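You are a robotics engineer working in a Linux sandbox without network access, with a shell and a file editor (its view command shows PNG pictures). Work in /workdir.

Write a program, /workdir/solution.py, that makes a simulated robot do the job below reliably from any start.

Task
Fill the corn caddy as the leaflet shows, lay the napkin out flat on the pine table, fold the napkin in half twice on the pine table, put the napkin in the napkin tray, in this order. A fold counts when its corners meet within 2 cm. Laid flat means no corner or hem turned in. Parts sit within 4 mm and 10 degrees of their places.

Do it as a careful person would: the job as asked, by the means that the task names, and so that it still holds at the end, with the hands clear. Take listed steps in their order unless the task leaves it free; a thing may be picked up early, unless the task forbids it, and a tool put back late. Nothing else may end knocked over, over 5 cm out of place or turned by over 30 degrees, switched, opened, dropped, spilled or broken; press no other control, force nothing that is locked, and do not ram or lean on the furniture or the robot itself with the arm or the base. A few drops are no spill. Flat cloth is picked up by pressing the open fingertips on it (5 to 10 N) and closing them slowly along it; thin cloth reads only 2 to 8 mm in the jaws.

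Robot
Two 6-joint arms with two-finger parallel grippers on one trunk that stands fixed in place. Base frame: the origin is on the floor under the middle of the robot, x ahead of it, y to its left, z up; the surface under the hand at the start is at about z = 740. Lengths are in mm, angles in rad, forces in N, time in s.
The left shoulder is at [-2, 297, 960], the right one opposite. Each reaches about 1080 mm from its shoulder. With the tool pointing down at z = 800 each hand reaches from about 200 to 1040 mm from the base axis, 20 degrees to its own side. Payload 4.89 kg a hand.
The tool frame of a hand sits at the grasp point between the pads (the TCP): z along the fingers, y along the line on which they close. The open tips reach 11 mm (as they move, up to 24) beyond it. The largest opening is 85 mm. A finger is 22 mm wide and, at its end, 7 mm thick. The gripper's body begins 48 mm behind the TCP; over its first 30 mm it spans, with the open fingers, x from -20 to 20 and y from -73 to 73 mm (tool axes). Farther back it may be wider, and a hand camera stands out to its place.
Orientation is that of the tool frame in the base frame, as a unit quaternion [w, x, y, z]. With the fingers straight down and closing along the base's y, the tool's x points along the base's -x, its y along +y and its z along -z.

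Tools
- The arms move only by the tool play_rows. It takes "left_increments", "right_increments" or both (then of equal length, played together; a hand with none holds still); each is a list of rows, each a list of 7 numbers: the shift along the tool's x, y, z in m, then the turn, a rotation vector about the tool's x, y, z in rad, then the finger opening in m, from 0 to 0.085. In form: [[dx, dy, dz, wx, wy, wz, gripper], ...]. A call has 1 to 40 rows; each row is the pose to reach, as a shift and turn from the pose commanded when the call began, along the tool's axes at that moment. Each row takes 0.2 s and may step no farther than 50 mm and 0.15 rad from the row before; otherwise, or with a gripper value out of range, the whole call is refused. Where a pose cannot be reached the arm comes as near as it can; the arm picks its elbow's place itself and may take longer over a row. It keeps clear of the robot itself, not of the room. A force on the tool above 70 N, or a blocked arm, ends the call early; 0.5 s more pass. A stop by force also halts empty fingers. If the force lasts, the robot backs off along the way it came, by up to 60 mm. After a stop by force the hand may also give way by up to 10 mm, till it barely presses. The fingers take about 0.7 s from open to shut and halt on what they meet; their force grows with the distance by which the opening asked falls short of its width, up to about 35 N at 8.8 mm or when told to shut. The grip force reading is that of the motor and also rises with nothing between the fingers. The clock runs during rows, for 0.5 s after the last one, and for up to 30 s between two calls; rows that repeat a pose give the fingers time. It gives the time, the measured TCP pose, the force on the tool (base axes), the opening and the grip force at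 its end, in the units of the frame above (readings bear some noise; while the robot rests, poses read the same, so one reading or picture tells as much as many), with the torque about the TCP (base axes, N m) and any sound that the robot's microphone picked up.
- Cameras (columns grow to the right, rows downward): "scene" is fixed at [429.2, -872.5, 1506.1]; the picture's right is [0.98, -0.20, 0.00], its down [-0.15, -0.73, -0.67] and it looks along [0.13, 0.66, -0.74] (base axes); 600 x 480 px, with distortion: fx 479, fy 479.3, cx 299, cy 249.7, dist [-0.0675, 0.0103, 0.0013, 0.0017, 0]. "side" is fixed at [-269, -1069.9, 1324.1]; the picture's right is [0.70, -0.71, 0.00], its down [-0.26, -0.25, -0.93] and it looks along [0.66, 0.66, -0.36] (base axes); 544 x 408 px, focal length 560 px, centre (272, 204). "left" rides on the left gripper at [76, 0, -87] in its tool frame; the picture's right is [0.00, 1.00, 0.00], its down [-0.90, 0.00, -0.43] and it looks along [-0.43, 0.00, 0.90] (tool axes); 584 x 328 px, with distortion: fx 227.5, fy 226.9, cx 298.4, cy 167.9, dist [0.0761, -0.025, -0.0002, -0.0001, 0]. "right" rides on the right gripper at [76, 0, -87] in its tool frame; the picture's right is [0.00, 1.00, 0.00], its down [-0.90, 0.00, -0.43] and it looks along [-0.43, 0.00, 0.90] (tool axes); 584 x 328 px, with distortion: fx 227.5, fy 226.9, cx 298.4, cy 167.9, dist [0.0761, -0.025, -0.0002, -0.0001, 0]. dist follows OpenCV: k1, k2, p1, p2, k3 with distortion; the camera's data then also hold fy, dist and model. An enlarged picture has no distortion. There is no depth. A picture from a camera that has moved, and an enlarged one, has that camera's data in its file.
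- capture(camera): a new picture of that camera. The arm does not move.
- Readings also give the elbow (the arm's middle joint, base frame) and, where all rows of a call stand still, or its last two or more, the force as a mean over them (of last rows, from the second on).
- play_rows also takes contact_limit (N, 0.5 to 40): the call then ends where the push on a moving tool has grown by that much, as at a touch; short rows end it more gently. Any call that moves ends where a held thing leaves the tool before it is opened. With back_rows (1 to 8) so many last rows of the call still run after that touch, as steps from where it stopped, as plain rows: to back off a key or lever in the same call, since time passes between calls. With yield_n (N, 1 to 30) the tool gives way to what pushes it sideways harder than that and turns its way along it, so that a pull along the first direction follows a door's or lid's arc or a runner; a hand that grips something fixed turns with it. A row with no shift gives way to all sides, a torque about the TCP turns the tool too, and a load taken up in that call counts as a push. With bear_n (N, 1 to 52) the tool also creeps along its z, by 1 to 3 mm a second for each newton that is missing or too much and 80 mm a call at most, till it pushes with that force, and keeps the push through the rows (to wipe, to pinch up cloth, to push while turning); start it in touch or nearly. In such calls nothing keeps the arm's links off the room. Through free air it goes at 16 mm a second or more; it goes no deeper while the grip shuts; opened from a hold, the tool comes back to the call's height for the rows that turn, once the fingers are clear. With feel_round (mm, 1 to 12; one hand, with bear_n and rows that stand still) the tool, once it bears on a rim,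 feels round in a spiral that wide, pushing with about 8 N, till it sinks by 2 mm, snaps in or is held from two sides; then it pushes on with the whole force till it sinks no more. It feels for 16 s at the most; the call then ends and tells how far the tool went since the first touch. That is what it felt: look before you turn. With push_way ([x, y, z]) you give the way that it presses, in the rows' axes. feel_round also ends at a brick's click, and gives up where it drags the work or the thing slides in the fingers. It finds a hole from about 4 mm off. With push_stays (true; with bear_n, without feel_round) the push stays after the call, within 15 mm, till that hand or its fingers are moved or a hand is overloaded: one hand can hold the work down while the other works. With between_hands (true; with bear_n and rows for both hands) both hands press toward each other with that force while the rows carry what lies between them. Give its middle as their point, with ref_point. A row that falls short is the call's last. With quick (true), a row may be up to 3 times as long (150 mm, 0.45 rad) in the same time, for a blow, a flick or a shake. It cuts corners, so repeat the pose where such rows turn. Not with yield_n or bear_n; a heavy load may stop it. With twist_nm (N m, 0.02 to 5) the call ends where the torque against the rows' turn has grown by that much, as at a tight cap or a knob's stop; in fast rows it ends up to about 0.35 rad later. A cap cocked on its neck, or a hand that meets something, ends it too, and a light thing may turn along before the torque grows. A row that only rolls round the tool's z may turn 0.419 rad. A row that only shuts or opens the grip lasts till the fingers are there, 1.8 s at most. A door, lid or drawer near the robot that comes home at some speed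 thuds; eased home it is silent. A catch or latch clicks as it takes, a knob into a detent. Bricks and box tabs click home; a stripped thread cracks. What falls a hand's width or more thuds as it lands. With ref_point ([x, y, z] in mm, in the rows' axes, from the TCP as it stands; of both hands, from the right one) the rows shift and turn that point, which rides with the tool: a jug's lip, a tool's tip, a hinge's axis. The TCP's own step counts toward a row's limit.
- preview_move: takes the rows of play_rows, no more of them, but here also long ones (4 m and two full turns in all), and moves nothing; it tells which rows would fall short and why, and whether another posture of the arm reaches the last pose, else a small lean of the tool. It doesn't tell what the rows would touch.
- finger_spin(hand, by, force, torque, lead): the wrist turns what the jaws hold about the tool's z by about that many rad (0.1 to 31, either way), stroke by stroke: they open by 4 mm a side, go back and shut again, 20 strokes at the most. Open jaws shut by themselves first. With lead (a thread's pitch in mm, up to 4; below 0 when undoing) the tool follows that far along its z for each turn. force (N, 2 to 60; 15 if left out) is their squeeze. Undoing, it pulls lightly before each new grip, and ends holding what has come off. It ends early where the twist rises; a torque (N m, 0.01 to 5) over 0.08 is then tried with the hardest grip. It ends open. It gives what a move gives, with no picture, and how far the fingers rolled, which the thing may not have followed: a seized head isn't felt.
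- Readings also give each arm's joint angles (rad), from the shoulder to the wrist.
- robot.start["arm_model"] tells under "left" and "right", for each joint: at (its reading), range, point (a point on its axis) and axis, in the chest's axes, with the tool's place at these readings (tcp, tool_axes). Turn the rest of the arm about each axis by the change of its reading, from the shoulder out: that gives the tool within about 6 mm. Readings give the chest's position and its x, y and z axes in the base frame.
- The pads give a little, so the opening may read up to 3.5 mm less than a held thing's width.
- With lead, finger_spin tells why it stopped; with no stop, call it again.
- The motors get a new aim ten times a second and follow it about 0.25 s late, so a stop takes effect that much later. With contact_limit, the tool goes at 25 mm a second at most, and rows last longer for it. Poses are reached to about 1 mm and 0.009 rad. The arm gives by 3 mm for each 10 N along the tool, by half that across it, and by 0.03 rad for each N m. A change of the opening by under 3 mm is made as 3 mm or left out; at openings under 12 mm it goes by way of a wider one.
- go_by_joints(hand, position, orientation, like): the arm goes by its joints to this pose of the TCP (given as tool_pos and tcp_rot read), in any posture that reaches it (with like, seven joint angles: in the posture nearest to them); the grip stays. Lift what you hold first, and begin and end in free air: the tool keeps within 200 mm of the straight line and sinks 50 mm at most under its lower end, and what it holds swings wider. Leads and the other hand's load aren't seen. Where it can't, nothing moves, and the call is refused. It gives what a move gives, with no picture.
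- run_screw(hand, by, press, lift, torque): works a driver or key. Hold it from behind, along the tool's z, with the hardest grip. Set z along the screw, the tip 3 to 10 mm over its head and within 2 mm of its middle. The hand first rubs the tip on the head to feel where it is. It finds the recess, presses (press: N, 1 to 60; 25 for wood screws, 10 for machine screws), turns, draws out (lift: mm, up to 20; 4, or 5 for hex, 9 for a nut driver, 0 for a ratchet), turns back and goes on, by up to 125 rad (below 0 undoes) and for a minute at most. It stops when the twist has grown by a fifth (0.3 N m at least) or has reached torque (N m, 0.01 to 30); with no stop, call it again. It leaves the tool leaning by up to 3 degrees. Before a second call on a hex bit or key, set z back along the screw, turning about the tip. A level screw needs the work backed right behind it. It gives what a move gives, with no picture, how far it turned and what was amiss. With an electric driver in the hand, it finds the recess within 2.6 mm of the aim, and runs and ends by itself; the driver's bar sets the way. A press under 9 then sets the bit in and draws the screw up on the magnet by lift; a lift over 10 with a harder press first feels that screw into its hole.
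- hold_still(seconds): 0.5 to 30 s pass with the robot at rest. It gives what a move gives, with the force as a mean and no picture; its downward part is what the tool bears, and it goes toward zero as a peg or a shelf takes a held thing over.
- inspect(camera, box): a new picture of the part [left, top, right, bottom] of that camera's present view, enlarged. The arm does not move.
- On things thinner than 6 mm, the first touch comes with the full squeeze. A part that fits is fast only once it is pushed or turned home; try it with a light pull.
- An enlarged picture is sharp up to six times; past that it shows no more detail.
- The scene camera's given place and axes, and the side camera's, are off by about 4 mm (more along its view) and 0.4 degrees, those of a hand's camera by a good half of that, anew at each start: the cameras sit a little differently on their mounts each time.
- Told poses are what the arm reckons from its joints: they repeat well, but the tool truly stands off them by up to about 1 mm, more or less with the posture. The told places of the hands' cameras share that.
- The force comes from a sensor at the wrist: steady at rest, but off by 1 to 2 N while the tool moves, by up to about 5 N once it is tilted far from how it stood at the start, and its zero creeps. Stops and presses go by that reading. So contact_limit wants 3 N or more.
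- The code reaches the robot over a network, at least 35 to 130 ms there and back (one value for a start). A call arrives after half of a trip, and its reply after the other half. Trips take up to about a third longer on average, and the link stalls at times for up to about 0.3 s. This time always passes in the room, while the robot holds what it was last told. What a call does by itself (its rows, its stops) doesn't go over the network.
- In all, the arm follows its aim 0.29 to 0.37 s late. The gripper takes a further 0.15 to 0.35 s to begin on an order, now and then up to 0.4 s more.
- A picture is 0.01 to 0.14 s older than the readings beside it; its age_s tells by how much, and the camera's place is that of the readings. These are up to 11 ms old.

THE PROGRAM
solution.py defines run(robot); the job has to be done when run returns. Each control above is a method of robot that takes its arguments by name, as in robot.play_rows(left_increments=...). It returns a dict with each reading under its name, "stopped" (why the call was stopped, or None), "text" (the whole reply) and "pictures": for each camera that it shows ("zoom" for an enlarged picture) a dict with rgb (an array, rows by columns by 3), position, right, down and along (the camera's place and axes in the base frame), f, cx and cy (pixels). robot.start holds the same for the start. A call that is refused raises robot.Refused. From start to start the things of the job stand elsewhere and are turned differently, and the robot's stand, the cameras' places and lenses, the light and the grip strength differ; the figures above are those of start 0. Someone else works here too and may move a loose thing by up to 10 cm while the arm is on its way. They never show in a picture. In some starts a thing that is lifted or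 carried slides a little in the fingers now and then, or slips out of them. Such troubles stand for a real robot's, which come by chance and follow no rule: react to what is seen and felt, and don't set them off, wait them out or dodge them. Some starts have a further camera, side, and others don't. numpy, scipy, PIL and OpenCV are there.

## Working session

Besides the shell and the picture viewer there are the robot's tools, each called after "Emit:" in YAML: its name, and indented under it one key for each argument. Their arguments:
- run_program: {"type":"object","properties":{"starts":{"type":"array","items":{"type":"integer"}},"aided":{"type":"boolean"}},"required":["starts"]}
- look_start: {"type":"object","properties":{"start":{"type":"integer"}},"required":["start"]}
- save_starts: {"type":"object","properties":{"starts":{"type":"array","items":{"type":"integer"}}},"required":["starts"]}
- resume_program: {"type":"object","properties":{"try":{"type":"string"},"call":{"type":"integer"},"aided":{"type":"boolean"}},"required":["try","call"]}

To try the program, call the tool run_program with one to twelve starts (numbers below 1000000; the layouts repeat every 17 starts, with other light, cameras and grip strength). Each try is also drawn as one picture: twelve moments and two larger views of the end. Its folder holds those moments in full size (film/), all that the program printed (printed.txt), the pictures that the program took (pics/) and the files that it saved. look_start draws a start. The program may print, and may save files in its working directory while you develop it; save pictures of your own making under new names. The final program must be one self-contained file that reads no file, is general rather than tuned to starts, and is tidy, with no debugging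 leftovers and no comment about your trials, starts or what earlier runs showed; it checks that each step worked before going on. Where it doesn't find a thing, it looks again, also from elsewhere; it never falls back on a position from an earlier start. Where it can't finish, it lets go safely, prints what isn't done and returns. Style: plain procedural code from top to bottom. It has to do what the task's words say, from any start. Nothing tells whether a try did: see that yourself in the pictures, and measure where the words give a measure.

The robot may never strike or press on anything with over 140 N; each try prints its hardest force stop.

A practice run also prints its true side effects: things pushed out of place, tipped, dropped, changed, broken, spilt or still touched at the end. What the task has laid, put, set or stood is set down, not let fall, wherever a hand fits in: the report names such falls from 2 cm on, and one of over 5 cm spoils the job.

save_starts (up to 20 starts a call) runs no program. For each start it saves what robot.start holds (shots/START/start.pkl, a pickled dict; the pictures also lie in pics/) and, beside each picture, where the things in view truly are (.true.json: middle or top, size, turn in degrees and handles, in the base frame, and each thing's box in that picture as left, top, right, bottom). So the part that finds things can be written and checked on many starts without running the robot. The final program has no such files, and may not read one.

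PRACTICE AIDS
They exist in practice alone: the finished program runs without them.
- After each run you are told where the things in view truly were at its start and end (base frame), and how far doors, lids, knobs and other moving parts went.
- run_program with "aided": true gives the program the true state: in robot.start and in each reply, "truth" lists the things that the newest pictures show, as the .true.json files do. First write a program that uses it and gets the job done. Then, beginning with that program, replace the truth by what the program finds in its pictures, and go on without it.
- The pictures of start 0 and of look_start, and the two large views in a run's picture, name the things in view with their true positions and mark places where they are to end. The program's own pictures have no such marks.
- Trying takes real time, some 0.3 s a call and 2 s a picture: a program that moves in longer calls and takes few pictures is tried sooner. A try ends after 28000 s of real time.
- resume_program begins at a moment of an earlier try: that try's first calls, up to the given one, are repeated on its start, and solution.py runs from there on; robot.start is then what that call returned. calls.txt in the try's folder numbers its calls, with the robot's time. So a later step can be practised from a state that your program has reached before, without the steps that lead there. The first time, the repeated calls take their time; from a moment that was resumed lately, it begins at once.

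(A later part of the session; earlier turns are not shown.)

```bash
cd /workdir && cat src/35_survey.py src/30_finding.py
```

```text
# ---------------------------------------------------------------- surveying the table

CRUISE = 892.0                      # TCP height at which the hand and its load clear everything on the table
MOST_YAW = 135                      # the right wrist's safe range either way


def yaw_of(R):
    return wrap(heading(R[:, 1]) - 90)


def route(p, R, opening=None):
    """The right hand's way to above `p` at cruising height, with the wrist turning through the middle of its range."""
    p0, R0 = pose('right')
    legs = [{'right': (at_height(p0, CRUISE),)}] if p0[2] < CRUISE - 8 else []
    if abs(yaw_of(R) - yaw_of(R0)) > 60 or dist(p, p0) > 250:
        between = (p0 + p) / 2
        out = between[:2] - ARM_AXIS['right']
        legs.append({'right': (at_height(ARM_AXIS['right'] + unit(out) * max(dist(out, 0), 310), max(between[2], CRUISE)),
                               down((yaw_of(R) + yaw_of(R0)) / 2))})
    return legs + [{'right': (at_height(p, max(p[2], CRUISE - 8)), R, opening)}, {'right': ()}]


def reachable(p, R):
    out = dist((p - 242 * R[:, 2])[:2], ARM_AXIS['right'])
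    return abs(yaw_of(R)) <= MOST_YAW and 215 < out < 860 and (out > 370 or playable(route(p, R) + [{'right': (p,)}]))


def aim_at(target, yaw, back, height, tilt=0):
    """Holds the right hand's camera `height` above the table and `back` from the target, looking along `yaw`."""
    R = down(yaw, tilt)
    hurry(route(at_height(target[:2] - back * towards(yaw), TABLE + height) - R @ (76, 0, -87), R, 85))


def find_caddy():
    """Looks for the caddy from above, first where it was last seen, and never as far off as the leaflet with its drawings."""
    last = [state['caddy']['p'][:2]] if 'caddy' in state else []
    for spot in last + [(410, -380), (500, -380), (450, -120), (450, -640)]:
        aim_at(np.maximum(spot, (400, -700)), 0, 70, 400)
        pic = photo()
        caddy = find_base('caddy', [pic], np.add(pic['position'], (50, 0, 0)), 230)
        if caddy:
            state['caddy'] = caddy
            return True
    return False


def calibrate():
    """Finds the error of the right camera's mount from four views of the caddy."""
    caddy, pics = state['caddy'], []
    for yaw, back, height, tilt in ((100, 260, 330, 20), (100, 70, 270, 0), (0, 60, 270, 0), (-100, 70, 270, 0)):
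        aim_at(caddy['p'], yaw, back, height, tilt)
        pics.append(photo(surround([caddy], 22)))
    caddy, error = find_base('caddy', pics, caddy['p'], 150) or caddy, state['mount']['right']
    stiffness = 1 / np.array([20, 20, 0.1, 0.001, 0.001, 0.1, 3, 3, 4, 0.008, 0.008, 0.008]) ** 2
    for reach in (10, 6, 3, 2, 1.5):
        found = [edges_near(caddy, mount(pic, error), reach, []) for pic in pics]
        if not all(found):
            return False
        slopes = [np.c_[lever(f, middle(caddy), np.eye(3)), -lever(f, pic['position'], pic['tool'][1])] for f, pic in zip(found, pics)]
        x = match_edges(found, slopes, stiffness, np.r_[0, 0, TABLE - caddy['p'][2], 0, 0, 0, -error], reach)[0]
        caddy, error = nudged(caddy, x, middle(caddy), np.eye(3)), error + x[6:]
    views = [fit(caddy, [mount(pic, error)], FLAT, (2,)) for pic in pics]
    log('calib', error[:3].round(1), np.degrees(error[3:]).round(2), np.round([(v['met'], dist(v['p'], caddy['p'])) for v in views], 2).ravel())  #dev
    if any(view['met'] < 0.45 or dist(view['p'], caddy['p']) > 1 for view in views):
        return False
    state['mount']['right'], state['caddy'] = error, thing('caddy', at_height(caddy['p'], TABLE), turned(UP, heading(caddy['R'][:, 0])))
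    return True


def seat_of(k):
    return thing(SEATS[k][0], placed(state['caddy'], SEATS[k][1]), np.eye(3))


def known_things(but=None):
    loose = [item for item in state['loose'] if item is not but]
    return [state['caddy'], *state['board'], *[seat_of(k) for k in state['seated']], *loose]


def table_edge(pics):
    """The x of the table's edge next to the robot: the first long step to darker on the way from the caddy."""
    steps = []
    for pic in pics:
        rgb, seen, origin = top_map(pic, state['caddy']['p'], 300, TABLE - 1)
        light = smooth(np.log(rgb.mean(2) + 6), 2)
        usable = ~grow(~seen | (light < np.percentile(light[seen], 80) - 1.3), 8)
        steps.append(np.where(usable, np.gradient(light, axis=1), 0)[np.r_[:170, 430:600], :290])
    step = np.percentile(np.vstack(steps), 85, axis=0)
    peaks = np.flatnonzero((step == ndimage.maximum_filter1d(step, 15)) & (step >= min(0.022, step.max())))
    return origin[0] + peaks[-1] + 4


def covered_cells(pics, known):
    """The cells of the table where no picture shows bare pine or a known thing."""
    X, Y = np.meshgrid(np.arange(240), np.arange(350))
    cells = np.dstack([CORNER + (np.dstack([X, Y]) + 0.5) * CELL, np.full(X.shape, TABLE + 2)])
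    covered = cells[..., 0] > state['edge'] + 11
    for pic in pics:
        other = pic['shades'][..., SHADES.index('wood')] < 0.4
        for item in known:
            other &= ~silhouette(pic, item)
        seen = (unit(cells - pic['position']) @ pic['along'] > 0.58) & in_view(pic, cells.reshape(-1, 3)).reshape(X.shape)
        covered &= cv2.morphologyEx(np.uint8(sample(other, project(pic, cells)) | ~seen), cv2.MORPH_CLOSE, disc(2)) > 0
    return cv2.morphologyEx(np.uint8(covered), cv2.MORPH_OPEN, disc(2))


def survey(shift=(0, 0)):
    """Looks the caddy and the table behind it over from three sides and notes what is where."""
    centre = state['caddy']['p'] + (165 + shift[0], shift[1] - 10, 0)
    field = centre + np.array([(x, y, 20) for x in (-195, 195) for y in (-200, 200)])
    wide, close = [], []
    for yaw, back, tilt in ((-90, 300, 18), (0, 170, 6), (90, 300, 18)):
        aim_at(centre, yaw, back, 470, tilt)
        wide.append(photo())
        close.append(photo(field))
    read_survey(wide, close, centre)


def read_survey(wide, close, centre):
    caddy = find_base('caddy', wide + close, state['caddy']['p'], 200) or state['caddy']
    board = find_base('board', wide + close, centre, 250)
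    state.update(caddy=caddy, board=[board] if board else [], loose=[])
    state['edge'] = state.get('edge') or table_edge(wide)
    state['barred'] = cv2.morphologyEx(covered_cells(wide, known_things()), cv2.MORPH_OPEN, disc(9)) > 0
    state['barred'][:, int((state['edge'] + DEPTH) / CELL):] = True
    for item in known_things():
        account_for(item, close)
    open_seats = [k for k in range(len(SEATS)) if k not in state['seated']]
    for k in sorted(open_seats, key=lambda k: ['cup', 'lid', 'lavender', 'chili', 'holder', 'salt'].index(SEATS[k][0])):
        item = find_part(SEATS[k][0], close, centre, 340, known_things(), [seat_of(j) for j in open_seats if SEATS[j][0] == SEATS[k][0]])
        item = dev_check(SEATS[k][0], item)  #dev
        if item:
            state['loose'].append(item)
            account_for(item, close)
    state['covered'] = covered_cells(wide, known_things())


def relief(centre, but=None, half=330):
    """The heights of everything round `centre` at 1 mm a pixel, as they are and widened by 2, 4 and 7 mm, and their origin."""
    origin = np.round(centre[:2]) - half
    places = origin + np.dstack(np.meshgrid(np.arange(2 * half), np.arange(2 * half)))
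    top = np.float32(TABLE + np.maximum(8 * cell_at(state['covered'], places),
                                        np.minimum(2 * (places[..., 0] - state['edge'] - DEPTH), 280)))
    for item in known_things(but):
        points = placed(item, SHAPES[item['kind']]['skin'][:, :3])
        px = np.round(points[:, :2] - origin).astype(int)
        there = ((px >= 0) & (px < 2 * half)).all(1)
        np.maximum.at(top, (px[there, 1], px[there, 0]), points[there, 2] + 0.5)
    top = cv2.morphologyEx(top, cv2.MORPH_CLOSE, disc(5))
    return [top, *[cv2.dilate(top, disc(r)) for r in (2, 4, 7)]], origin


def hand_points(opening):
    """Points on the hand's surface, dense on its fingertips."""
    points = []
    for k, (low, high) in enumerate(hand_boxes(opening)):
        counts = ((high - low) / (4 if k in (0, 1, 4, 5) else 12)).astype(int) + 2
        grid = np.stack(np.meshgrid(*[np.linspace(a, b, n) for a, b, n in zip(low, high, counts)]), -1).reshape(-1, 3)
        points.append(grid[(grid[:, 2] == high[2]) | (grid[:, 0] == low[0]) | (grid[:, 0] == high[0])])
    return np.vstack(points)


def crowding(ground, p, R, opening):
    """How badly the hand at this pose is hemmed in: 0 with room to spare, over 10 where it would touch."""
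    maps, origin = ground
    key = ('hand', round(opening))
    if key not in state:
        state[key] = hand_points(opening)
    points = state[key] @ R.T + p
    depths = [(sample(heights, points[:, :2] - origin) + 0.7 - points[:, 2]).max() for heights in maps]
    return sum(weight * (np.clip(depth, 0, 2) / 2 + np.clip(depth, 0, 40) / 80) for weight, depth in zip((20, 6, 2, 0.7), depths))


# ---------------------------------------------------------------- finding things

CORNER = np.array([0.0, -1050.0])   # where the maps of the table begin
CELL = 5                            # their cells' size


def cell_at(cells, places):
    return sample(cells, (places - CORNER) / CELL - 0.5)


def ramp(value, low, high):
    return np.clip((value - low) / (high - low), 0, 1)


def develop(pic):
    """Adds the picture's tones, and for each of SHADES how much each pixel looks like it, judged against the pine."""
    L = np.log(smooth(pic['rgb'], 0.6) + 6)
    tint = np.dstack([L[..., 0] - L[..., 1], L[..., 2] - L[..., 1], L[..., 1]])
    pine = (np.abs(tint[..., :2] - (0.21, -0.4)) < (0.09, 0.13)).all(2) & (tint[..., 2] > np.percentile(tint[..., 2], 80) - 0.5)
    tint -= np.median(tint[pine], 0) if pine.mean() > 0.05 else (0.21, -0.4, 5)
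    r, b, light = np.moveaxis(tint, 2, 0)
    neutral = ramp(np.abs(r + 0.55 * b), 0.14, 0.07) * ramp(b, 0.6, 0.45)
    pine = (neutral > 0.9) & (np.abs(b - 0.3 * light) < 0.14) & (light > -0.8)
    sheen, shadow = (local_mean(v, pine, min(0.06 * pic['f'], 25)) for v in (b, light))
    white = neutral * ramp(b - sheen, 0.05, 0.15)
    pic['shades'] = np.float32(np.dstack([
        ramp(b, -0.15, -0.45) * ramp(r, 0.45, 0.3), ramp(r, 0.15, 0.4) * ramp(b, 0.55, 0.4) * ramp(b + r, -0.3, 0),
        ramp(b, 0.35, 0.6) * ramp(r, -0.25, -0.1), white, np.maximum(white, neutral * ramp(light - shadow, -0.15, -0.35)),
        ramp(-r - 0.6 * b, 0.08, 0.22) * ramp(b, -0.3, -0.15),
        ramp(light, -0.3, -0.55) * ramp(r + 0.55 * b, 0.03, 0.09) * ramp(r + b, 0.55, 0.4),
        neutral * ramp(np.abs(b - sheen), 0.2, 0.12) * ramp(light, -1.1, -0.8),
        ramp(r + 0.55 * b, 0.03, 0.07) * ramp(b, 0.06, 0) * ramp(r + b, 0.3, 0.2) * ramp(light, -1.3, -1.0)]))
    pic['unexplained'] = pic['shades'].copy()
    L = np.log(smooth(pic['rgb'], 0.6) + 14)
    pic['tones'] = 0.6 * L.mean(2, keepdims=True) + 1.6 * (L - L.mean(2, keepdims=True))
    return pic


def mount(pic, error):
    """Sets a hand camera's place and axes right by the error of its mount (shift and turn, in the tool frame)."""
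    R = pic['tool'][1]
    pic['position'] = pic['told'][0] + R @ error[:3]
    pic['right'], pic['down'], pic['along'] = Rotation.from_rotvec(R @ error[3:]).apply(pic['told'][1:])
    return pic


def photo(points=None, hand='right'):
    """A picture of a hand's camera: all of it, or enlarged so that it just holds the points."""
    p, R = pose(hand)
    if points is None:
        pic = capture(hand)
    else:
        first, (p0, R0) = state['lenses'][hand]
        px = project(first, (points - p) @ R @ R0.T + p0)
        size = np.array(first['rgb'].shape[1::-1], float)
        half = size * np.clip((np.ptp(px, axis=0) / size).max(), 1 / 6, 1) / 2
        centre = np.clip((px.min(0) + px.max(0)) / 2, half, size - half)
        pic = enlarge(hand, [*(centre - half), *(centre + half)])
    pic = {**pic, 'tool': (p, R), 'opening': width(hand), 'told': np.array([pic[k] for k in ('position', 'right', 'down', 'along')], float)}
    dev_keep(pic)  #dev
    return develop(mount(pic, state['mount'][hand]))


def surround(items, margin):
    points = np.vstack([placed(item, SHAPES[item['kind']]['spots'][:, :3]) for item in items])
    return np.vstack([points + margin * step for step in np.vstack([np.eye(3), -np.eye(3)])])


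def visible_spots(item, pic, others=()):
    """The spots on the thing that the picture shows: their places, how squarely each is seen, and the shade it should have."""
    spots = SHAPES[item['kind']]['spots']
    points = placed(item, spots[:, :3])
    facing = ((spots[:, 3:6] @ item['R'].T) * unit(pic['position'] - points)).sum(1)
    use = (facing > 0.2) & in_view(pic, points) & ~hidden(points, pic['position'], [item, *others])
    return points[use], facing[use], spots[use, 7].astype(int)


def likeness(item, shifts, pics):
    """How well what is still unexplained in the pictures agrees with the thing after each of the shifts."""
    total, count = np.zeros(len(shifts)), 1e-6
    for pic in pics:
        points, facing, shade = visible_spots(item, pic)
        px = np.clip(np.round(project(pic, shifts[:, None] + points)).astype(int), 0, np.array(pic['rgb'].shape[1::-1]) - 1)
        total, count = total + pic['unexplained'][px[..., 1], px[..., 0], shade] @ facing, count + facing.sum()
    return total / count


def silhouette(pic, item, shade=None):
    skin = SHAPES[item['kind']]['skin']
    px = np.round(project(pic, placed(item, skin[:, :3] if shade is None else skin[skin[:, 7] == shade, :3]))).astype(int)
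    mask = np.zeros(pic['rgb'].shape[:2], np.uint8)
    px = px[((px >= 0) & (px < mask.shape[::-1])).all(1)]
    mask[px[:, 1], px[:, 0]] = 1
    return grow(mask, 1 + 3.5 * pic['f'] / dist(item['p'], pic['position']))


def account_for(item, pics):
    """Marks a thing that has been found as explained, so that it is not found again."""
    for pic in pics:
        for shade in set(SHAPES[item['kind']]['skin'][:, 7].astype(int)):
            pic['unexplained'][silhouette(pic, item, shade), shade] = 0


def patches(shade, pics, centre, half, heights, size, most):
    """The places where all pictures show the shade over about `size`, clearest first."""
    g = np.arange(-half, half, 3.0)
    cells = centre[:2] + np.dstack(np.meshgrid(g, g)).reshape(-1, 2)
    votes = []
    for z in heights:
        points = np.c_[cells, np.full(len(cells), z)]
        maps, views = [], []
        for pic in pics:
            px = project(pic, points)
            views.append(((px >= 0) & (px < pic['rgb'].shape[1::-1])).all(1).reshape(len(g), -1))
            maps.append(smooth(sample(pic['unexplained'][..., SHADES.index(shade)], px).reshape(len(g), -1) * views[-1], size / 12))
        count = np.sum(views, 0)
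        votes.append((np.sum(np.sqrt(maps) * views, 0) / np.maximum(count, min(len(pics), 2))) ** 2)
    vote = np.max(votes, 0) * (1 if size > 100 else ~cell_at(state['barred'], cells).reshape(len(g), -1))
    peaks = np.flatnonzero((vote == cv2.dilate(vote, disc(int(size / 4) + 1))) & (vote > 0.12))
    chosen = []
    for k in peaks[np.argsort(-vote.flat[peaks])]:
        if len(chosen) < most and all(dist(cells[k], other) > size * 0.7 for other in chosen):
            chosen.append(cells[k])
    return chosen


def resting(kind, axes, spot):
    """The thing turned by `axes`, with its middle over the spot and its lowest point level with it."""
    lowest = (SHAPES[kind]['edges'][:, :3] @ axes[2]).min()
    return thing(kind, spot - at_height(axes @ SHAPES[kind]['middle'], lowest), axes)


def search(kind, near, z, postures, span, pics):
    """The thing in each posture at its likeliest place with its middle about `near`, likeliest first."""
    g = np.linspace(-span, span, 9)
    shifts = np.dstack([*np.meshgrid(g, g), np.zeros((9, 9))]).reshape(-1, 3)
    found = []
    for axes in postures:
        item = resting(kind, axes, at_height(near, z))
        like = likeness(item, shifts, pics)
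        found.append({**item, 'p': item['p'] + shifts[like.argmax()], 'like': like.max()})
    return sorted(found, key=lambda item: -item['like'])


def rated(item, pics, others=()):
    """Adds how well the thing's colours agree with the pictures: all of them, and the one that marks it out."""
    _, facing, shade = map(np.concatenate, zip(*[visible_spots(item, pic, others) for pic in pics]))
    seen = np.vstack([sample(pic['shades'], project(pic, visible_spots(item, pic, others)[0])) for pic in pics])
    agree, vivid = seen[np.arange(len(shade)), shade], shade <= SHADES.index('purple')
    if item['kind'] == 'salt':
        mark = 1 - seen[:, :3].max(1) @ facing / (facing.sum() + 1e-6)
    else:
        mark = agree[vivid] @ facing[vivid] / (facing[vivid].sum() + 1e-6)
    like = agree @ facing / (facing.sum() + 1e-6)
    return {**item, 'like': like, 'mark': mark, 'merit': item['met'] + 0.5 * like}


LEAST_MARK = {'salt': 0.9, 'chili': 0.35, 'lavender': 0.12, 'cup': 0.5, 'lid': 0.4, 'holder': 0.72}


def believable(item, others):
    """Whether a fitted part shows its lines and its colour, and is neither sunk into something else nor out of bounds."""
    spots = SHAPES[item['kind']]['spots']
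    core = placed(item, spots[:, :3] - 3 * spots[:, 3:6])
    sunk = np.any([core[:, 2] < TABLE - 2] + [inside(other, core) for other in others], 0).mean()
    item['sunk'] = sunk  #dev
    return (item['met'] > 0.36 and item['mark'] > LEAST_MARK[item['kind']] and sunk < 0.12
            and state['edge'] - 14 < middle(item)[0] < state['edge'] + DEPTH + 5)


DEPTH = 491                         # the back of the table, from this far behind its edge, belongs to the standing leaflet
FLAT = (8, 8, 0.2, 0.05, 0.05, 6)   # the play of a thing that stands flat on the table
LOOSE = (8, 8, 4, 12, 12, 12)       # and of one that may lean


def find_base(kind, pics, centre, half):
    """Finds the caddy, the seasoning board or the tray."""
    found = []
    for near in patches({'caddy': 'green', 'board': 'brown', 'tray': 'tan'}[kind], pics, centre, half, [TABLE + 8], 170, 3):
        rough = search(kind, near, TABLE, [turned(UP, a) for a in range(0, 360, 12)], 32, pics)[0]
        for flip in (0, 180):
            close = search(kind, rough['p'][:2], TABLE, [turned(UP, flip + a) @ rough['R'] for a in range(-6, 7, 3)], 8, pics)[0]
            found.append(rated(fit(close, pics, FLAT, (9, 4, 2)), pics))
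    best = max(found, key=lambda item: item['merit'], default=None)
    return best if best and best['met'] > 0.3 and best['like'] > 0.35 else None


def support(point, bases):
    """The height of what a thing at this point rests on."""
    for base in bases:
        half = SHAPES[base['kind']]['pieces'][0]['half']
        if (np.abs((at_height(point, TABLE) - base['p']) @ base['R']) < half + 1).all():
            return TABLE + half[2] + 0.5
    return TABLE


def postures_of(tilts, step):
    return [turned(UP, a) @ turned([0, 1, 0], tilt) for tilt in tilts for a in range(0, 360, step if tilt % 180 else 360)]


def best_of(rough, pics, known):
    found = [rated(fit(item, pics, LOOSE, (7, 4, 2), known), pics, known) for item in rough]
    dev_found(rough and rough[0]['kind'], found)  #dev
    return max((item for item in found if believable(item, known)), key=lambda item: item['merit'], default=None)


def find_part(kind, pics, centre, half, known, guesses=()):
    """Finds a loose part among what is not yet accounted for: standing or lying, and failing that askew on something."""
    shade = {'salt': 'white', 'chili': 'red', 'lavender': 'purple', 'lid': 'white'}.get(kind, 'yellow')
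    bases = [item for item in known if item['kind'] in ('caddy', 'board')]
    places = patches(shade, pics, centre, half, TABLE + np.array([9, 19, 30, 42, 54]), 18 if kind == 'holder' else 30, 6)
    if kind in ('salt', 'lid'):
        places += patches({'salt': 'steel', 'lid': 'yellow'}[kind], pics, centre, half, TABLE + np.array([25, 60, 72]), 20, 4)
    rough = []
    for near in places:
        found = search(kind, near, support(near, bases), postures_of({'holder': [90], 'lid': [0]}.get(kind, [0, 90]), 20), 16, pics)
        upright = [item for item in found[2:] if item['R'][2, 2] > 0.9]
        turned_round = [item for item in found if item['R'][:, 2] @ found[0]['R'][:, 2] < -0.9][:1]
        rough += found[:2] + upright + turned_round
    enough = max([item['like'] for item in rough], default=0) * (0.3 if kind in ('salt', 'lid') else 0.6)
    best = best_of([*guesses, *[item for item in rough if item['like'] >= enough]], pics, known)
    if best and best['met'] > 0.48:
        return best
    rough = [best] if best else []
    for near in places[:2] + places[6:7]:
        found = [item for rise in (0, 12, 24, 38) for item in
                 search(kind, near, TABLE + rise, postures_of([0, 25, 50, 75, 100, 150, 180], 40), 20, pics)]
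        rough += sorted(found, key=lambda item: -item['like'])[:6]
    return best_of(rough, pics, known)
```

```bash
cd /workdir && cat > final.sh <<'E'
#!/bin/bash
# final.sh [out] -> stripped build
cd /workdir; out=${1:-solution.py}; cat src/*.py | grep -v '#dev$' > $out; python3 -c "import ast;ast.parse(open('$out').read())" && wc $out
E
chmod +x final.sh; ./final.sh /tmp/final.py; grep -c CRASH runs/05[379]_start*/log.txt | grep -v ':0'; awk 'length>130{print FILENAME":"FNR": "length}' /tmp/final.py | wc -l; awk 'length>120' /tmp/final.py | wc -l; python3 -m pyflakes /tmp/final.py 2>&1 | head; cat dev/names.py; grep -n -v '#dev$' src/*.py | awk -F: '{s=$0; sub(/^[^:]*:[^:]*:/,"",s); if (length(s)>130) print}'
```

```text
  2139  14574 105980 /tmp/final.py
28
104
python3.13: No module named pyflakes
import ast,sys,builtins
t=ast.parse(open(sys.argv[1] if len(sys.argv)>1 else '/workdir/solution.py').read())
top={}
for n in t.body:
    names=[n.name] if isinstance(n,ast.FunctionDef) else [a.asname or a.name.split('.')[0] for a in n.names] if isinstance(n,(ast.Import,ast.ImportFrom)) else [x.id for x in ast.walk(n) if isinstance(x,ast.Name) and isinstance(x.ctx,ast.Store)]
    for k in names:
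        if k in top: print('twice',k)
        top[k]=n
used=set()
for n in t.body:
    loc={x.id for x in ast.walk(n) if isinstance(x,ast.Name) and isinstance(x.ctx,ast.Store)}|{a.arg for x in ast.walk(n) if isinstance(x,ast.arguments) for a in x.args+x.kwonlyargs+[q for q in(x.vararg,x.kwarg) if q]}|{x.name for x in ast.walk(n) if isinstance(x,(ast.FunctionDef,ast.ExceptHandler)) and x is not n}
    for x in ast.walk(n):
        if isinstance(x,ast.Name) and isinstance(x.ctx,ast.Load):
            if x.id not in loc: used.add(x.id)
            if x.id not in loc and x.id not in top and not hasattr(builtins,x.id): print('undefined',x.id,x.lineno)
        if isinstance(n,ast.FunctionDef) and isinstance(x,ast.Call) and isinstance(x.func,ast.Name) and x.func.id in loc and isinstance(top.get(x.func.id),ast.FunctionDef): print('shadowed call',x.func.id,x.lineno)
print('unused',[k for k in top if k not in used and k!='run'])
src/20_shapes.py:82:    'lid': shape_of(lathe([(0, 0, 'white', 0), (21, 0, 'white', 0), (21, 5, 'white', 0), (25, 5, 'white', 0), (25, 8.3, 'white', 0),
src/20_shapes.py:85:                              (8.7, 22.2, 'yellow', 1), (8.85, 23, 'yellow', 0), (8.85, 50.5, 'yellow', 0), (7.5, 58.5, 'yellow', 0),
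src/30_finding.py:61:    pic = {**pic, 'tool': (p, R), 'opening': width(hand), 'told': np.array([pic[k] for k in ('position', 'right', 'down', 'along')], float)}
src/30_finding.py:117:            maps.append(smooth(sample(pic['unexplained'][..., SHADES.index(shade)], px).reshape(len(g), -1) * views[-1], size / 12))
src/30_finding.py:218:        found = search(kind, near, support(near, bases), postures_of({'holder': [90], 'lid': [0]}.get(kind, [0, 90]), 20), 16, pics)
src/35_survey.py:61:        slopes = [np.c_[lever(f, middle(caddy), np.eye(3)), -lever(f, pic['position'], pic['tool'][1])] for f, pic in zip(found, pics)]
src/35_survey.py:68:    state['mount']['right'], state['caddy'] = error, thing('caddy', at_height(caddy['p'], TABLE), turned(UP, heading(caddy['R'][:, 0])))
src/35_survey.py:131:        item = find_part(SEATS[k][0], close, centre, 340, known_things(), [seat_of(j) for j in open_seats if SEATS[j][0] == SEATS[k][0]])
src/40_caddy.py:24:                yield abs(yaw) / 200 + higher / 6, 'seat', placed(item, (0, 0, tips + higher - lean / 5)) - tip * R[:, 2], R, across
src/40_caddy.py:150:        found = max([found] + [fit(start, [pic], np.multiply(play, 2), (6, 4, 3, 1.5), others, R) for start in slid], key=lambda f: f['met'])
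src/50_cloth.py:128:    beyond each point of it (below 0 where cloth is missing). One corner of a layer is red: knowing which tells it from those beneath.
src/50_cloth.py:161:    light = ndimage.map_coordinates(cloth['light'], (corner + np.dstack([inward + across, inward - across]) @ sides).T[::-1], order=1).mean(0)
src/60_napkin.py:192:            glide([{h: (at_height(aims[h], ON_TABLE + 14),) for h in hands}, {**{h: (None, None, opening + 5 * k) for h in hands}, 'rows': 3},
src/60_napkin.py:247:    path = np.array([(left + f * shift, left + f * shift - towards(facing + f * turn + 90) * (span + f * stretch)) for f in steps])
src/60_napkin.py:254:    """Slides the napkin till the first side of its outline, given from the left, overhangs the table's edge. Gives the new outline.
src/60_napkin.py:338:        score *= 1 + (0.2 * abs(inward[1]) if sideways else 0.35 * way * inward[0]) - 0.6 * inward @ loose + 0.06 * np.random.rand()
src/60_napkin.py:355:            score = sharp[i] + sharp[j] + ((cloth['outline'] - points[i]) @ inward).min() / 200 + way * inward[0] / 8 + np.random.rand() / 12
src/60_napkin.py:403:    A `layered` napkin is pinched narrowly, which leaves the lower layers out. Without `scooping` under the table's edge, a whole near side is drawn back to hang over that edge.
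src/60_napkin.py:425:            in_lane(end - 40, 818, span - 3, -5), in_lane(end, 806, span - 2, rows=2), in_lane(end - 18, ON_TABLE + 2, span - 2, rows=3)]
src/60_napkin.py:434:    """The ends, left one first, of a hem of that least length that faces `way` along x, and two points `inset` behind it to press on."""
src/60_napkin.py:454:            carry([in_lane(35, 812, span, 20, 2), in_lane(70, 1030, span, 8), in_lane(-25, 1135, span, -15)], step=70, quick=True) and
src/60_napkin.py:496:        hurry([{other: aside(other, 1000), hand: (at_height(path[0], 870), down(wrap(heading(out), 180)), 0)}, {hand: (path[0] + 12 * UP,)}])
src/60_napkin.py:608:                (half['excess'][2, [0, -1]] > (-9, -17)).all() and not dog_eared(cloth, half, 0) and not dog_eared(cloth, half, -1))
src/60_napkin.py:686:                  ((0.1, 50, 24, 2), (0.43, 147, 10, 4), (0.53, 147, 0, 2), (0.72, 112, -15, 3), (0.87, 65, -25, 3), (1, 15, -30, 3))]):
src/60_napkin.py:717:    return corners_of(cloth) if neat_quarter(cloth, 15.5 + state['slack'], -red_corner if room_to_scoop() else red_corner) else None
src/60_napkin.py:730:        glide([{h: (pose(h)[0] + inward * (36 - max(gap, 6)) / 2, None, gap) for h in HANDS} for gap in [36] + closing(36)], bear_n=8)
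src/60_napkin.py:735:    """The legs that draw the hanging napkin into the tray, `way` along it from `back` behind its middle, and then rise from it."""
src/60_napkin.py:738:    return [abreast(tray + forward * way * towards(facing), facing, span, z, None, rows, -way * lean) for forward, z, lean, rows in
```

```bash
cd /workdir && cat src/20_shapes.py
```

```text
# ---------------------------------------------------------------- the shapes of the things

SHADES = ('yellow', 'red', 'purple', 'white', 'steel', 'green', 'brown', 'wood', 'tan')


def lathe(profile, at=(0, 0), sides=40):
    """A turned piece. The profile runs up its outside as (radius, height, shade from there on, whether a line shows there)."""
    fine = []
    for (r0, h0, shade, line), (r1, h1, _, _) in zip(profile, profile[1:]):
        n = int(np.hypot(r1 - r0, h1 - h0) / 3.5) + 1
        fine += [(r0 + (r1 - r0) * k / n, h0 + (h1 - h0) * k / n, SHADES.index(shade), line and k == 0) for k in range(n)]
    r, h, shade, line = np.array(fine + [(*profile[-1][:2], 0, 0)], float).T[:, :, None]
    angle = np.arange(sides) * 2 * np.pi / sides

    def around(radial, up, turn):
        return np.dstack([radial * np.cos(angle + turn), radial * np.sin(angle + turn), up + 0 * radial * angle])
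    corner, step = around(r, h, -np.pi / sides) + (*at, 0), 2 * np.pi / sides
    normal = unit(around(np.diff(h, axis=0), -np.diff(r, axis=0), 0))
    middle = around((r[1:] + r[:-1]) / 2, (h[1:] + h[:-1]) / 2, 0) + (*at, 0)
    area = np.hypot(np.diff(r, axis=0), np.diff(h, axis=0)) * (r[1:] + r[:-1]) / 2 * step + 0 * angle
    skin = np.dstack([middle, normal, area, shade[:-1] + 0 * angle])
    rounds = np.dstack([around(r, h, 0)[1:-1] + (*at, 0), around(r * step, 0, np.pi / 2)[1:-1], normal[:-1], normal[1:],
                        line[1:-1] + 0 * angle])
    lengthwise = np.dstack([(corner[1:] + corner[:-1]) / 2, np.diff(corner, axis=0), np.roll(normal, 1, 1), normal, 0 * area])
    section = cv2.fillPoly(np.zeros((300, 140), np.uint8), [np.int32(np.c_[r, h] * 4 + 8)], 1)
    section[:, :10] = section[:, 10:11]
    return {'skin': skin.reshape(-1, 8), 'edges': np.vstack([rounds.reshape(-1, 13), lengthwise.reshape(-1, 13)]),
            'at': at, 'section': cv2.erode(section, disc(2))}


def rectangle(length, breadth, z, wall, top, line=0):
    """The level edges between walls that face outwards (1) or inwards (-1) and a face that looks up (1) or down (-1)."""
    edges = []
    for out in np.array([(1, 0, 0), (0, 1, 0), (-1, 0, 0), (0, -1, 0)]):
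        along, centre = np.cross(UP, out) * (length, breadth, 0), out * (length, breadth, 0) / 2 + z * UP
        edges += [(*(centre + f * along), *unit(along) * 2, *wall * out, *top * UP, line) for f in np.linspace(-0.47, 0.47, 20)]
    return edges


def slab(length, breadth, height, shade, rim=0):
    """A flat board with its length along x, and a rim of that height if it has one."""
    X, Y = np.meshgrid(np.linspace(-0.5, 0.5, 47) * length, np.linspace(-0.5, 0.5, 30) * breadth)
    skin = [(x, y, height, 0, 0, 1, length * breadth / X.size, SHADES.index(shade)) for x, y in zip(X.flat, Y.flat)]
    edges = rectangle(length, breadth, rim or height, 1, 1) + rectangle(length, breadth, 0, 1, -1)
    if rim:
        edges += rectangle(length - 12, breadth - 12, rim, -1, 1, 1) + rectangle(length - 12, breadth - 12, height, -1, 0)
    return {'skin': np.array(skin), 'edges': np.array(edges), 'half': np.array([length, breadth, 2 * height]) / 2}


def shape_of(*pieces):
    skin = np.vstack([p['skin'] for p in pieces])
    centre = (skin[:, :3].min(0) + skin[:, :3].max(0)) / 2
    evenly = np.searchsorted(np.cumsum(skin[:, 6]), (np.arange(240) + 0.5) * skin[:, 6].sum() / 240)
    return {'pieces': pieces, 'skin': skin, 'spots': skin[evenly], 'edges': np.vstack([p['edges'] for p in pieces]),
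            'middle': centre, 'reach': dist(skin[:, :3], centre).max()}


def shaker(shade):
    return shape_of(lathe([(0, 0, shade, 0), (15.5, 0, shade, 0), (17, 1.5, shade, 0), (17, 51, 'steel', 1), (17, 59, 'steel', 0),
                           (12.7, 64.7, 'steel', 1), (0, 64.7, '', 0)]))


def ring(at, bore, height, shade):
    return lathe([(bore + 5.5, 5, shade, 1), (bore + 5.5, height, shade, 1), (bore + 0.5, height, shade, 0),
                  (bore, height - 0.5, shade, 1), (bore, 5, '', 0)], at)


def post(at, foot, height, shade):
    return lathe([(11, foot, shade, 1), (11, height, shade, 1), (4.7, height, shade, 0), (2.4, height - 1.6, shade, 1),
                  (2.4, foot, '', 0)], at, 24)


# Where the foot of each part belongs on the caddy, in the leaflet's order, and the height of the rim that it passes.
SEATS = [('salt', (-70, 30, 6), 22), ('chili', (0, 30, 6), 22), ('lavender', (70, 30, 6), 22), ('cup', (0, -34, 6), 19),
         ('lid', (0, -34, 40), 46), ('holder', (-70, -34, 10), 32), ('holder', (70, -34, 10), 32)]
SHAPES = {
    'salt': shaker('white'), 'chili': shaker('red'), 'lavender': shaker('purple'),
    'cup': shape_of(lathe([(0, 0, 'yellow', 0), (23, 0, 'yellow', 0), (25, 2.5, 'yellow', 0), (25, 39.7, 'yellow', 0),
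                           (22.2, 39.7, 'white', 1), (22.2, 3, 'white', 0), (0, 3, '', 0)])),
    'lid': shape_of(lathe([(0, 0, 'white', 0), (21, 0, 'white', 0), (21, 5, 'white', 0), (25, 5, 'white', 0), (25, 8.3, 'white', 0),
                           (7.4, 12, 'yellow', 1), (7.4, 22.7, 'yellow', 0), (6, 24.5, 'yellow', 0), (0, 24.5, '', 0)])),
    'holder': shape_of(lathe([(0, -0.3, 'steel', 0), (0.4, -0.3, 'steel', 0), (1.6, 5, 'steel', 0), (1.6, 22.2, 'yellow', 0),
                              (8.7, 22.2, 'yellow', 1), (8.85, 23, 'yellow', 0), (8.85, 50.5, 'yellow', 0), (7.5, 58.5, 'yellow', 0),
                              (7, 61.5, 'yellow', 0), (2.4, 67, 'yellow', 0), (0, 67, '', 0)])),
    'caddy': shape_of(slab(200, 140, 5, 'green'), ring((-70, 30), 17.7, 21.4, 'white'), ring((0, 30), 17.7, 21.4, 'red'),
                      ring((70, 30), 17.7, 21.4, 'purple'), ring((0, -34), 25.7, 18, 'yellow'),
                      post((-70, -34), 5, 31.5, 'wood'), post((70, -34), 5, 31.5, 'wood')),
    'board': shape_of(slab(230, 145, 11.5, 'brown'), post((-95, -36), 11.5, 37, 'brown'), post((95, -36), 11.5, 37, 'brown')),
    'tray': shape_of(slab(235, 235, 6, 'tan', 30))}


def thing(kind, place, axes):
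    return {'kind': kind, 'p': np.array(place, float), 'R': np.array(axes, float)}


def placed(item, points):
    return np.asarray(points, float) @ item['R'].T + item['p']


def middle(item):
    return placed(item, SHAPES[item['kind']]['middle'])


def inside(item, points):
    q = (points - item['p']) @ item['R']
    hit = np.zeros(q.shape[:-1], bool)
    for piece in SHAPES[item['kind']]['pieces']:
        if 'half' in piece:
            hit |= (np.abs(q) < piece['half'] - 0.5).all(-1)
        else:
            hit |= sample(piece['section'], np.stack([dist(q[..., :2], piece['at']), q[..., 2]], -1) * 4 + 8) > 0
    return hit


def hidden(points, eye, items):
    """Which of the points lie behind one of the things, seen from `eye`."""
    hit = np.zeros(len(points), bool)
    sight = unit(eye - points)
    for item in items:
        ahead = ((middle(item) - points) * sight).sum(1)
        near = dist(points + ahead[:, None] * sight, middle(item)) < SHAPES[item['kind']]['reach']
        steps = np.clip(ahead[near] - SHAPES[item['kind']]['reach'], 0, None)[:, None] + np.geomspace(1.5, 90, 26)
        hit[near] |= inside(item, points[near, None] + sight[near, None] * steps[..., None]).any(1)
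    return hit


def reach_of_tips(opening):
    return np.sqrt(57 ** 2 - (opening / 2 - 6.5) ** 2) - 32.4


def hand_boxes(opening):
    """The hand as boxes in its tool frame, each as its lowest and highest corner; the fingers' come first."""
    y, z = opening / 2, reach_of_tips(opening)
    finger = np.array([[(-11, y, z - 38), (11, y + 7, z)], [(-8, y + 7, z - 42), (8, y + 13.5, z - 6)],
                       [(-14, y, z - 60), (14, y + 32, z - 40)], [(-19, 8, -95), (19, max(y + 32, 67), z - 60)]])
    body = [[(-20, -42, -90), (20, 42, -47)], [(-54, -18, -123), (-32, 18, -80)], [(38, -22, -117), (99, 22, -79)],
            [(-38, -38, -200), (38, 38, -85)], [(-55, -55, -290), (55, 55, -200)]]
    return np.vstack([finger, np.sort(finger * (1, -1, 1), axis=1), body])


def behind_fingers(pic, points):
    p, R = pic['tool']
    eye = (pic['position'] - p) @ R
    boxes = hand_boxes(pic['opening'])[:8] + [[-1.0], [1.0]]
    t = (boxes - eye) / ((points - p) @ R - eye + 1e-9)[:, None, None]
    enter, leave = t.min(2).max(2), t.max(2).min(2)
    return ((enter < leave) & (enter < 1) & (leave > 0)).any(1)


# ---------------------------------------------------------------- fitting shapes to the edges in pictures

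def in_view(pic, points):
    px = project(pic, points)
    return ((px > 1) & (px < np.array(pic['rgb'].shape[1::-1]) - 2)).all(-1) & ~behind_fingers(pic, points)


def colours_at(image, px):
    px = np.float32(px).reshape(len(px), -1, 2)
    return cv2.remap(image, px[..., 0], px[..., 1], cv2.INTER_LINEAR, borderMode=cv2.BORDER_REPLICATE)


def edges_near(item, pic, reach, others):
    """The points of the thing's visible lines, the way across each, and the edges that the picture shows that way."""
    edges, eye = SHAPES[item['kind']]['edges'], pic['position']
    to_eye = (eye - item['p']) @ item['R'] - edges[:, :3]
    one, two = (edges[:, 6:9] * to_eye).sum(1) > 0, (edges[:, 9:12] * to_eye).sum(1) > 0
    pick = np.flatnonzero((one != two) | (one & (edges[:, 12] > 0)))
    pick = pick[in_view(pic, placed(item, edges[pick, :3]))]
    own = pick[~hidden(placed(item, edges[pick, :3]), eye, [item])]
    pick = own[~hidden(placed(item, edges[own, :3]), eye, others)]
    if len(pick) <= len(own) / 4:
        return None
    X, along = placed(item, edges[pick, :3]), edges[pick, 3:6] @ item['R'].T
    across = np.cross(along, unit(X - eye))
    weight, across = np.linalg.norm(across, axis=1), unit(across)
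    grain = max(0.15, 0.5 * dist(X.mean(0), eye) / pic['f'])
    d = np.arange(-int(reach / grain) - 4, int(reach / grain) + 5) * grain
    line = X[:, None] + d[:, None] * across[:, None]
    seen = sum(colours_at(pic['tones'], project(pic, line + f * along[:, None])) for f in (-0.33, 0, 0.33)) / 3
    fine, wide = (np.linalg.norm(ndimage.gaussian_filter1d(seen, s, axis=1, order=1, mode='nearest'), axis=2) for s in (1.5, 6))
    a, b, c = fine[:, :-2], fine[:, 1:-1], fine[:, 2:]
    peak = np.clip(b - 0.8 * wide[:, 1:-1], 0, None) * (b >= a) * (b > c)
    return {'X': X, 'across': across, 'weight': weight, 'pick': pick, 'grain': grain,
            'offset': d[1:-1] + grain * np.clip((c - a) / (2 * (2 * b - a - c) + 1e-9), -0.5, 0.5),
            'strength': peak ** 2 / (peak ** 2 + 0.012 ** 2) * np.sqrt(peak / (peak.max(1, keepdims=True) + 1e-9))}


def match_edges(found, slopes, stiffness, pull, reach):
    """The change of the unknowns that lays the lines best on the edges found, and the share of the lines that then lie on one."""
    x = np.zeros(len(stiffness))
    for blur in np.geomspace(reach / 1.5, 0.25, 16):
        A, b, met = np.diag(stiffness), stiffness * pull, 0
        for f, J in zip(found, slopes):
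            w = f['strength'] * np.exp(-0.5 * ((f['offset'] - (J @ x)[:, None]) / max(blur, 1.5 * f['grain'])) ** 2)
            trust = f['weight'] / (w.sum(1) + 0.15) * 0.01 / (f['grain'] * blur) ** 2
            A, b = A + J.T @ (J * (trust * w.sum(1))[:, None]), b + J.T @ (trust * (w * f['offset']).sum(1))
            met += f['weight'] @ w.max(1)
        x = np.linalg.solve(A, b)
    return x, met / sum(f['weight'].sum() for f in found)


def lever(f, centre, axes):
    """How far each line moves across itself for a shift along the axes and a turn round them about `centre`."""
    return np.c_[f['across'] @ axes, np.cross(f['X'] - centre, f['across']) @ axes]


def nudged(item, x, centre, axes):
    turn = Rotation.from_rotvec(axes @ x[3:6]).as_matrix()
    return {**item, 'p': centre + turn @ (item['p'] - centre) + axes @ x[:3], 'R': turn @ item['R']}


def fit(item, pics, play, reaches=(5, 2), others=(), axes=np.eye(3)):
    """Fits a thing to the pictures. `play` is how far it may be off along the axes (mm) and round them (degrees)."""
    stiffness = 1 / np.r_[play[:3], np.radians(play[3:])] ** 2
    total, met = np.zeros(6), 0
    for reach in reaches:
        found = [f for f in (edges_near(item, pic, reach, others) for pic in pics) if f]
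        if not found:
            break
        centre = middle(item)
        x, met = match_edges(found, [lever(f, centre, axes) for f in found], stiffness, -total, reach)
        item, total = nudged(item, x, centre, axes), total + x
    return {**item, 'met': met}
```

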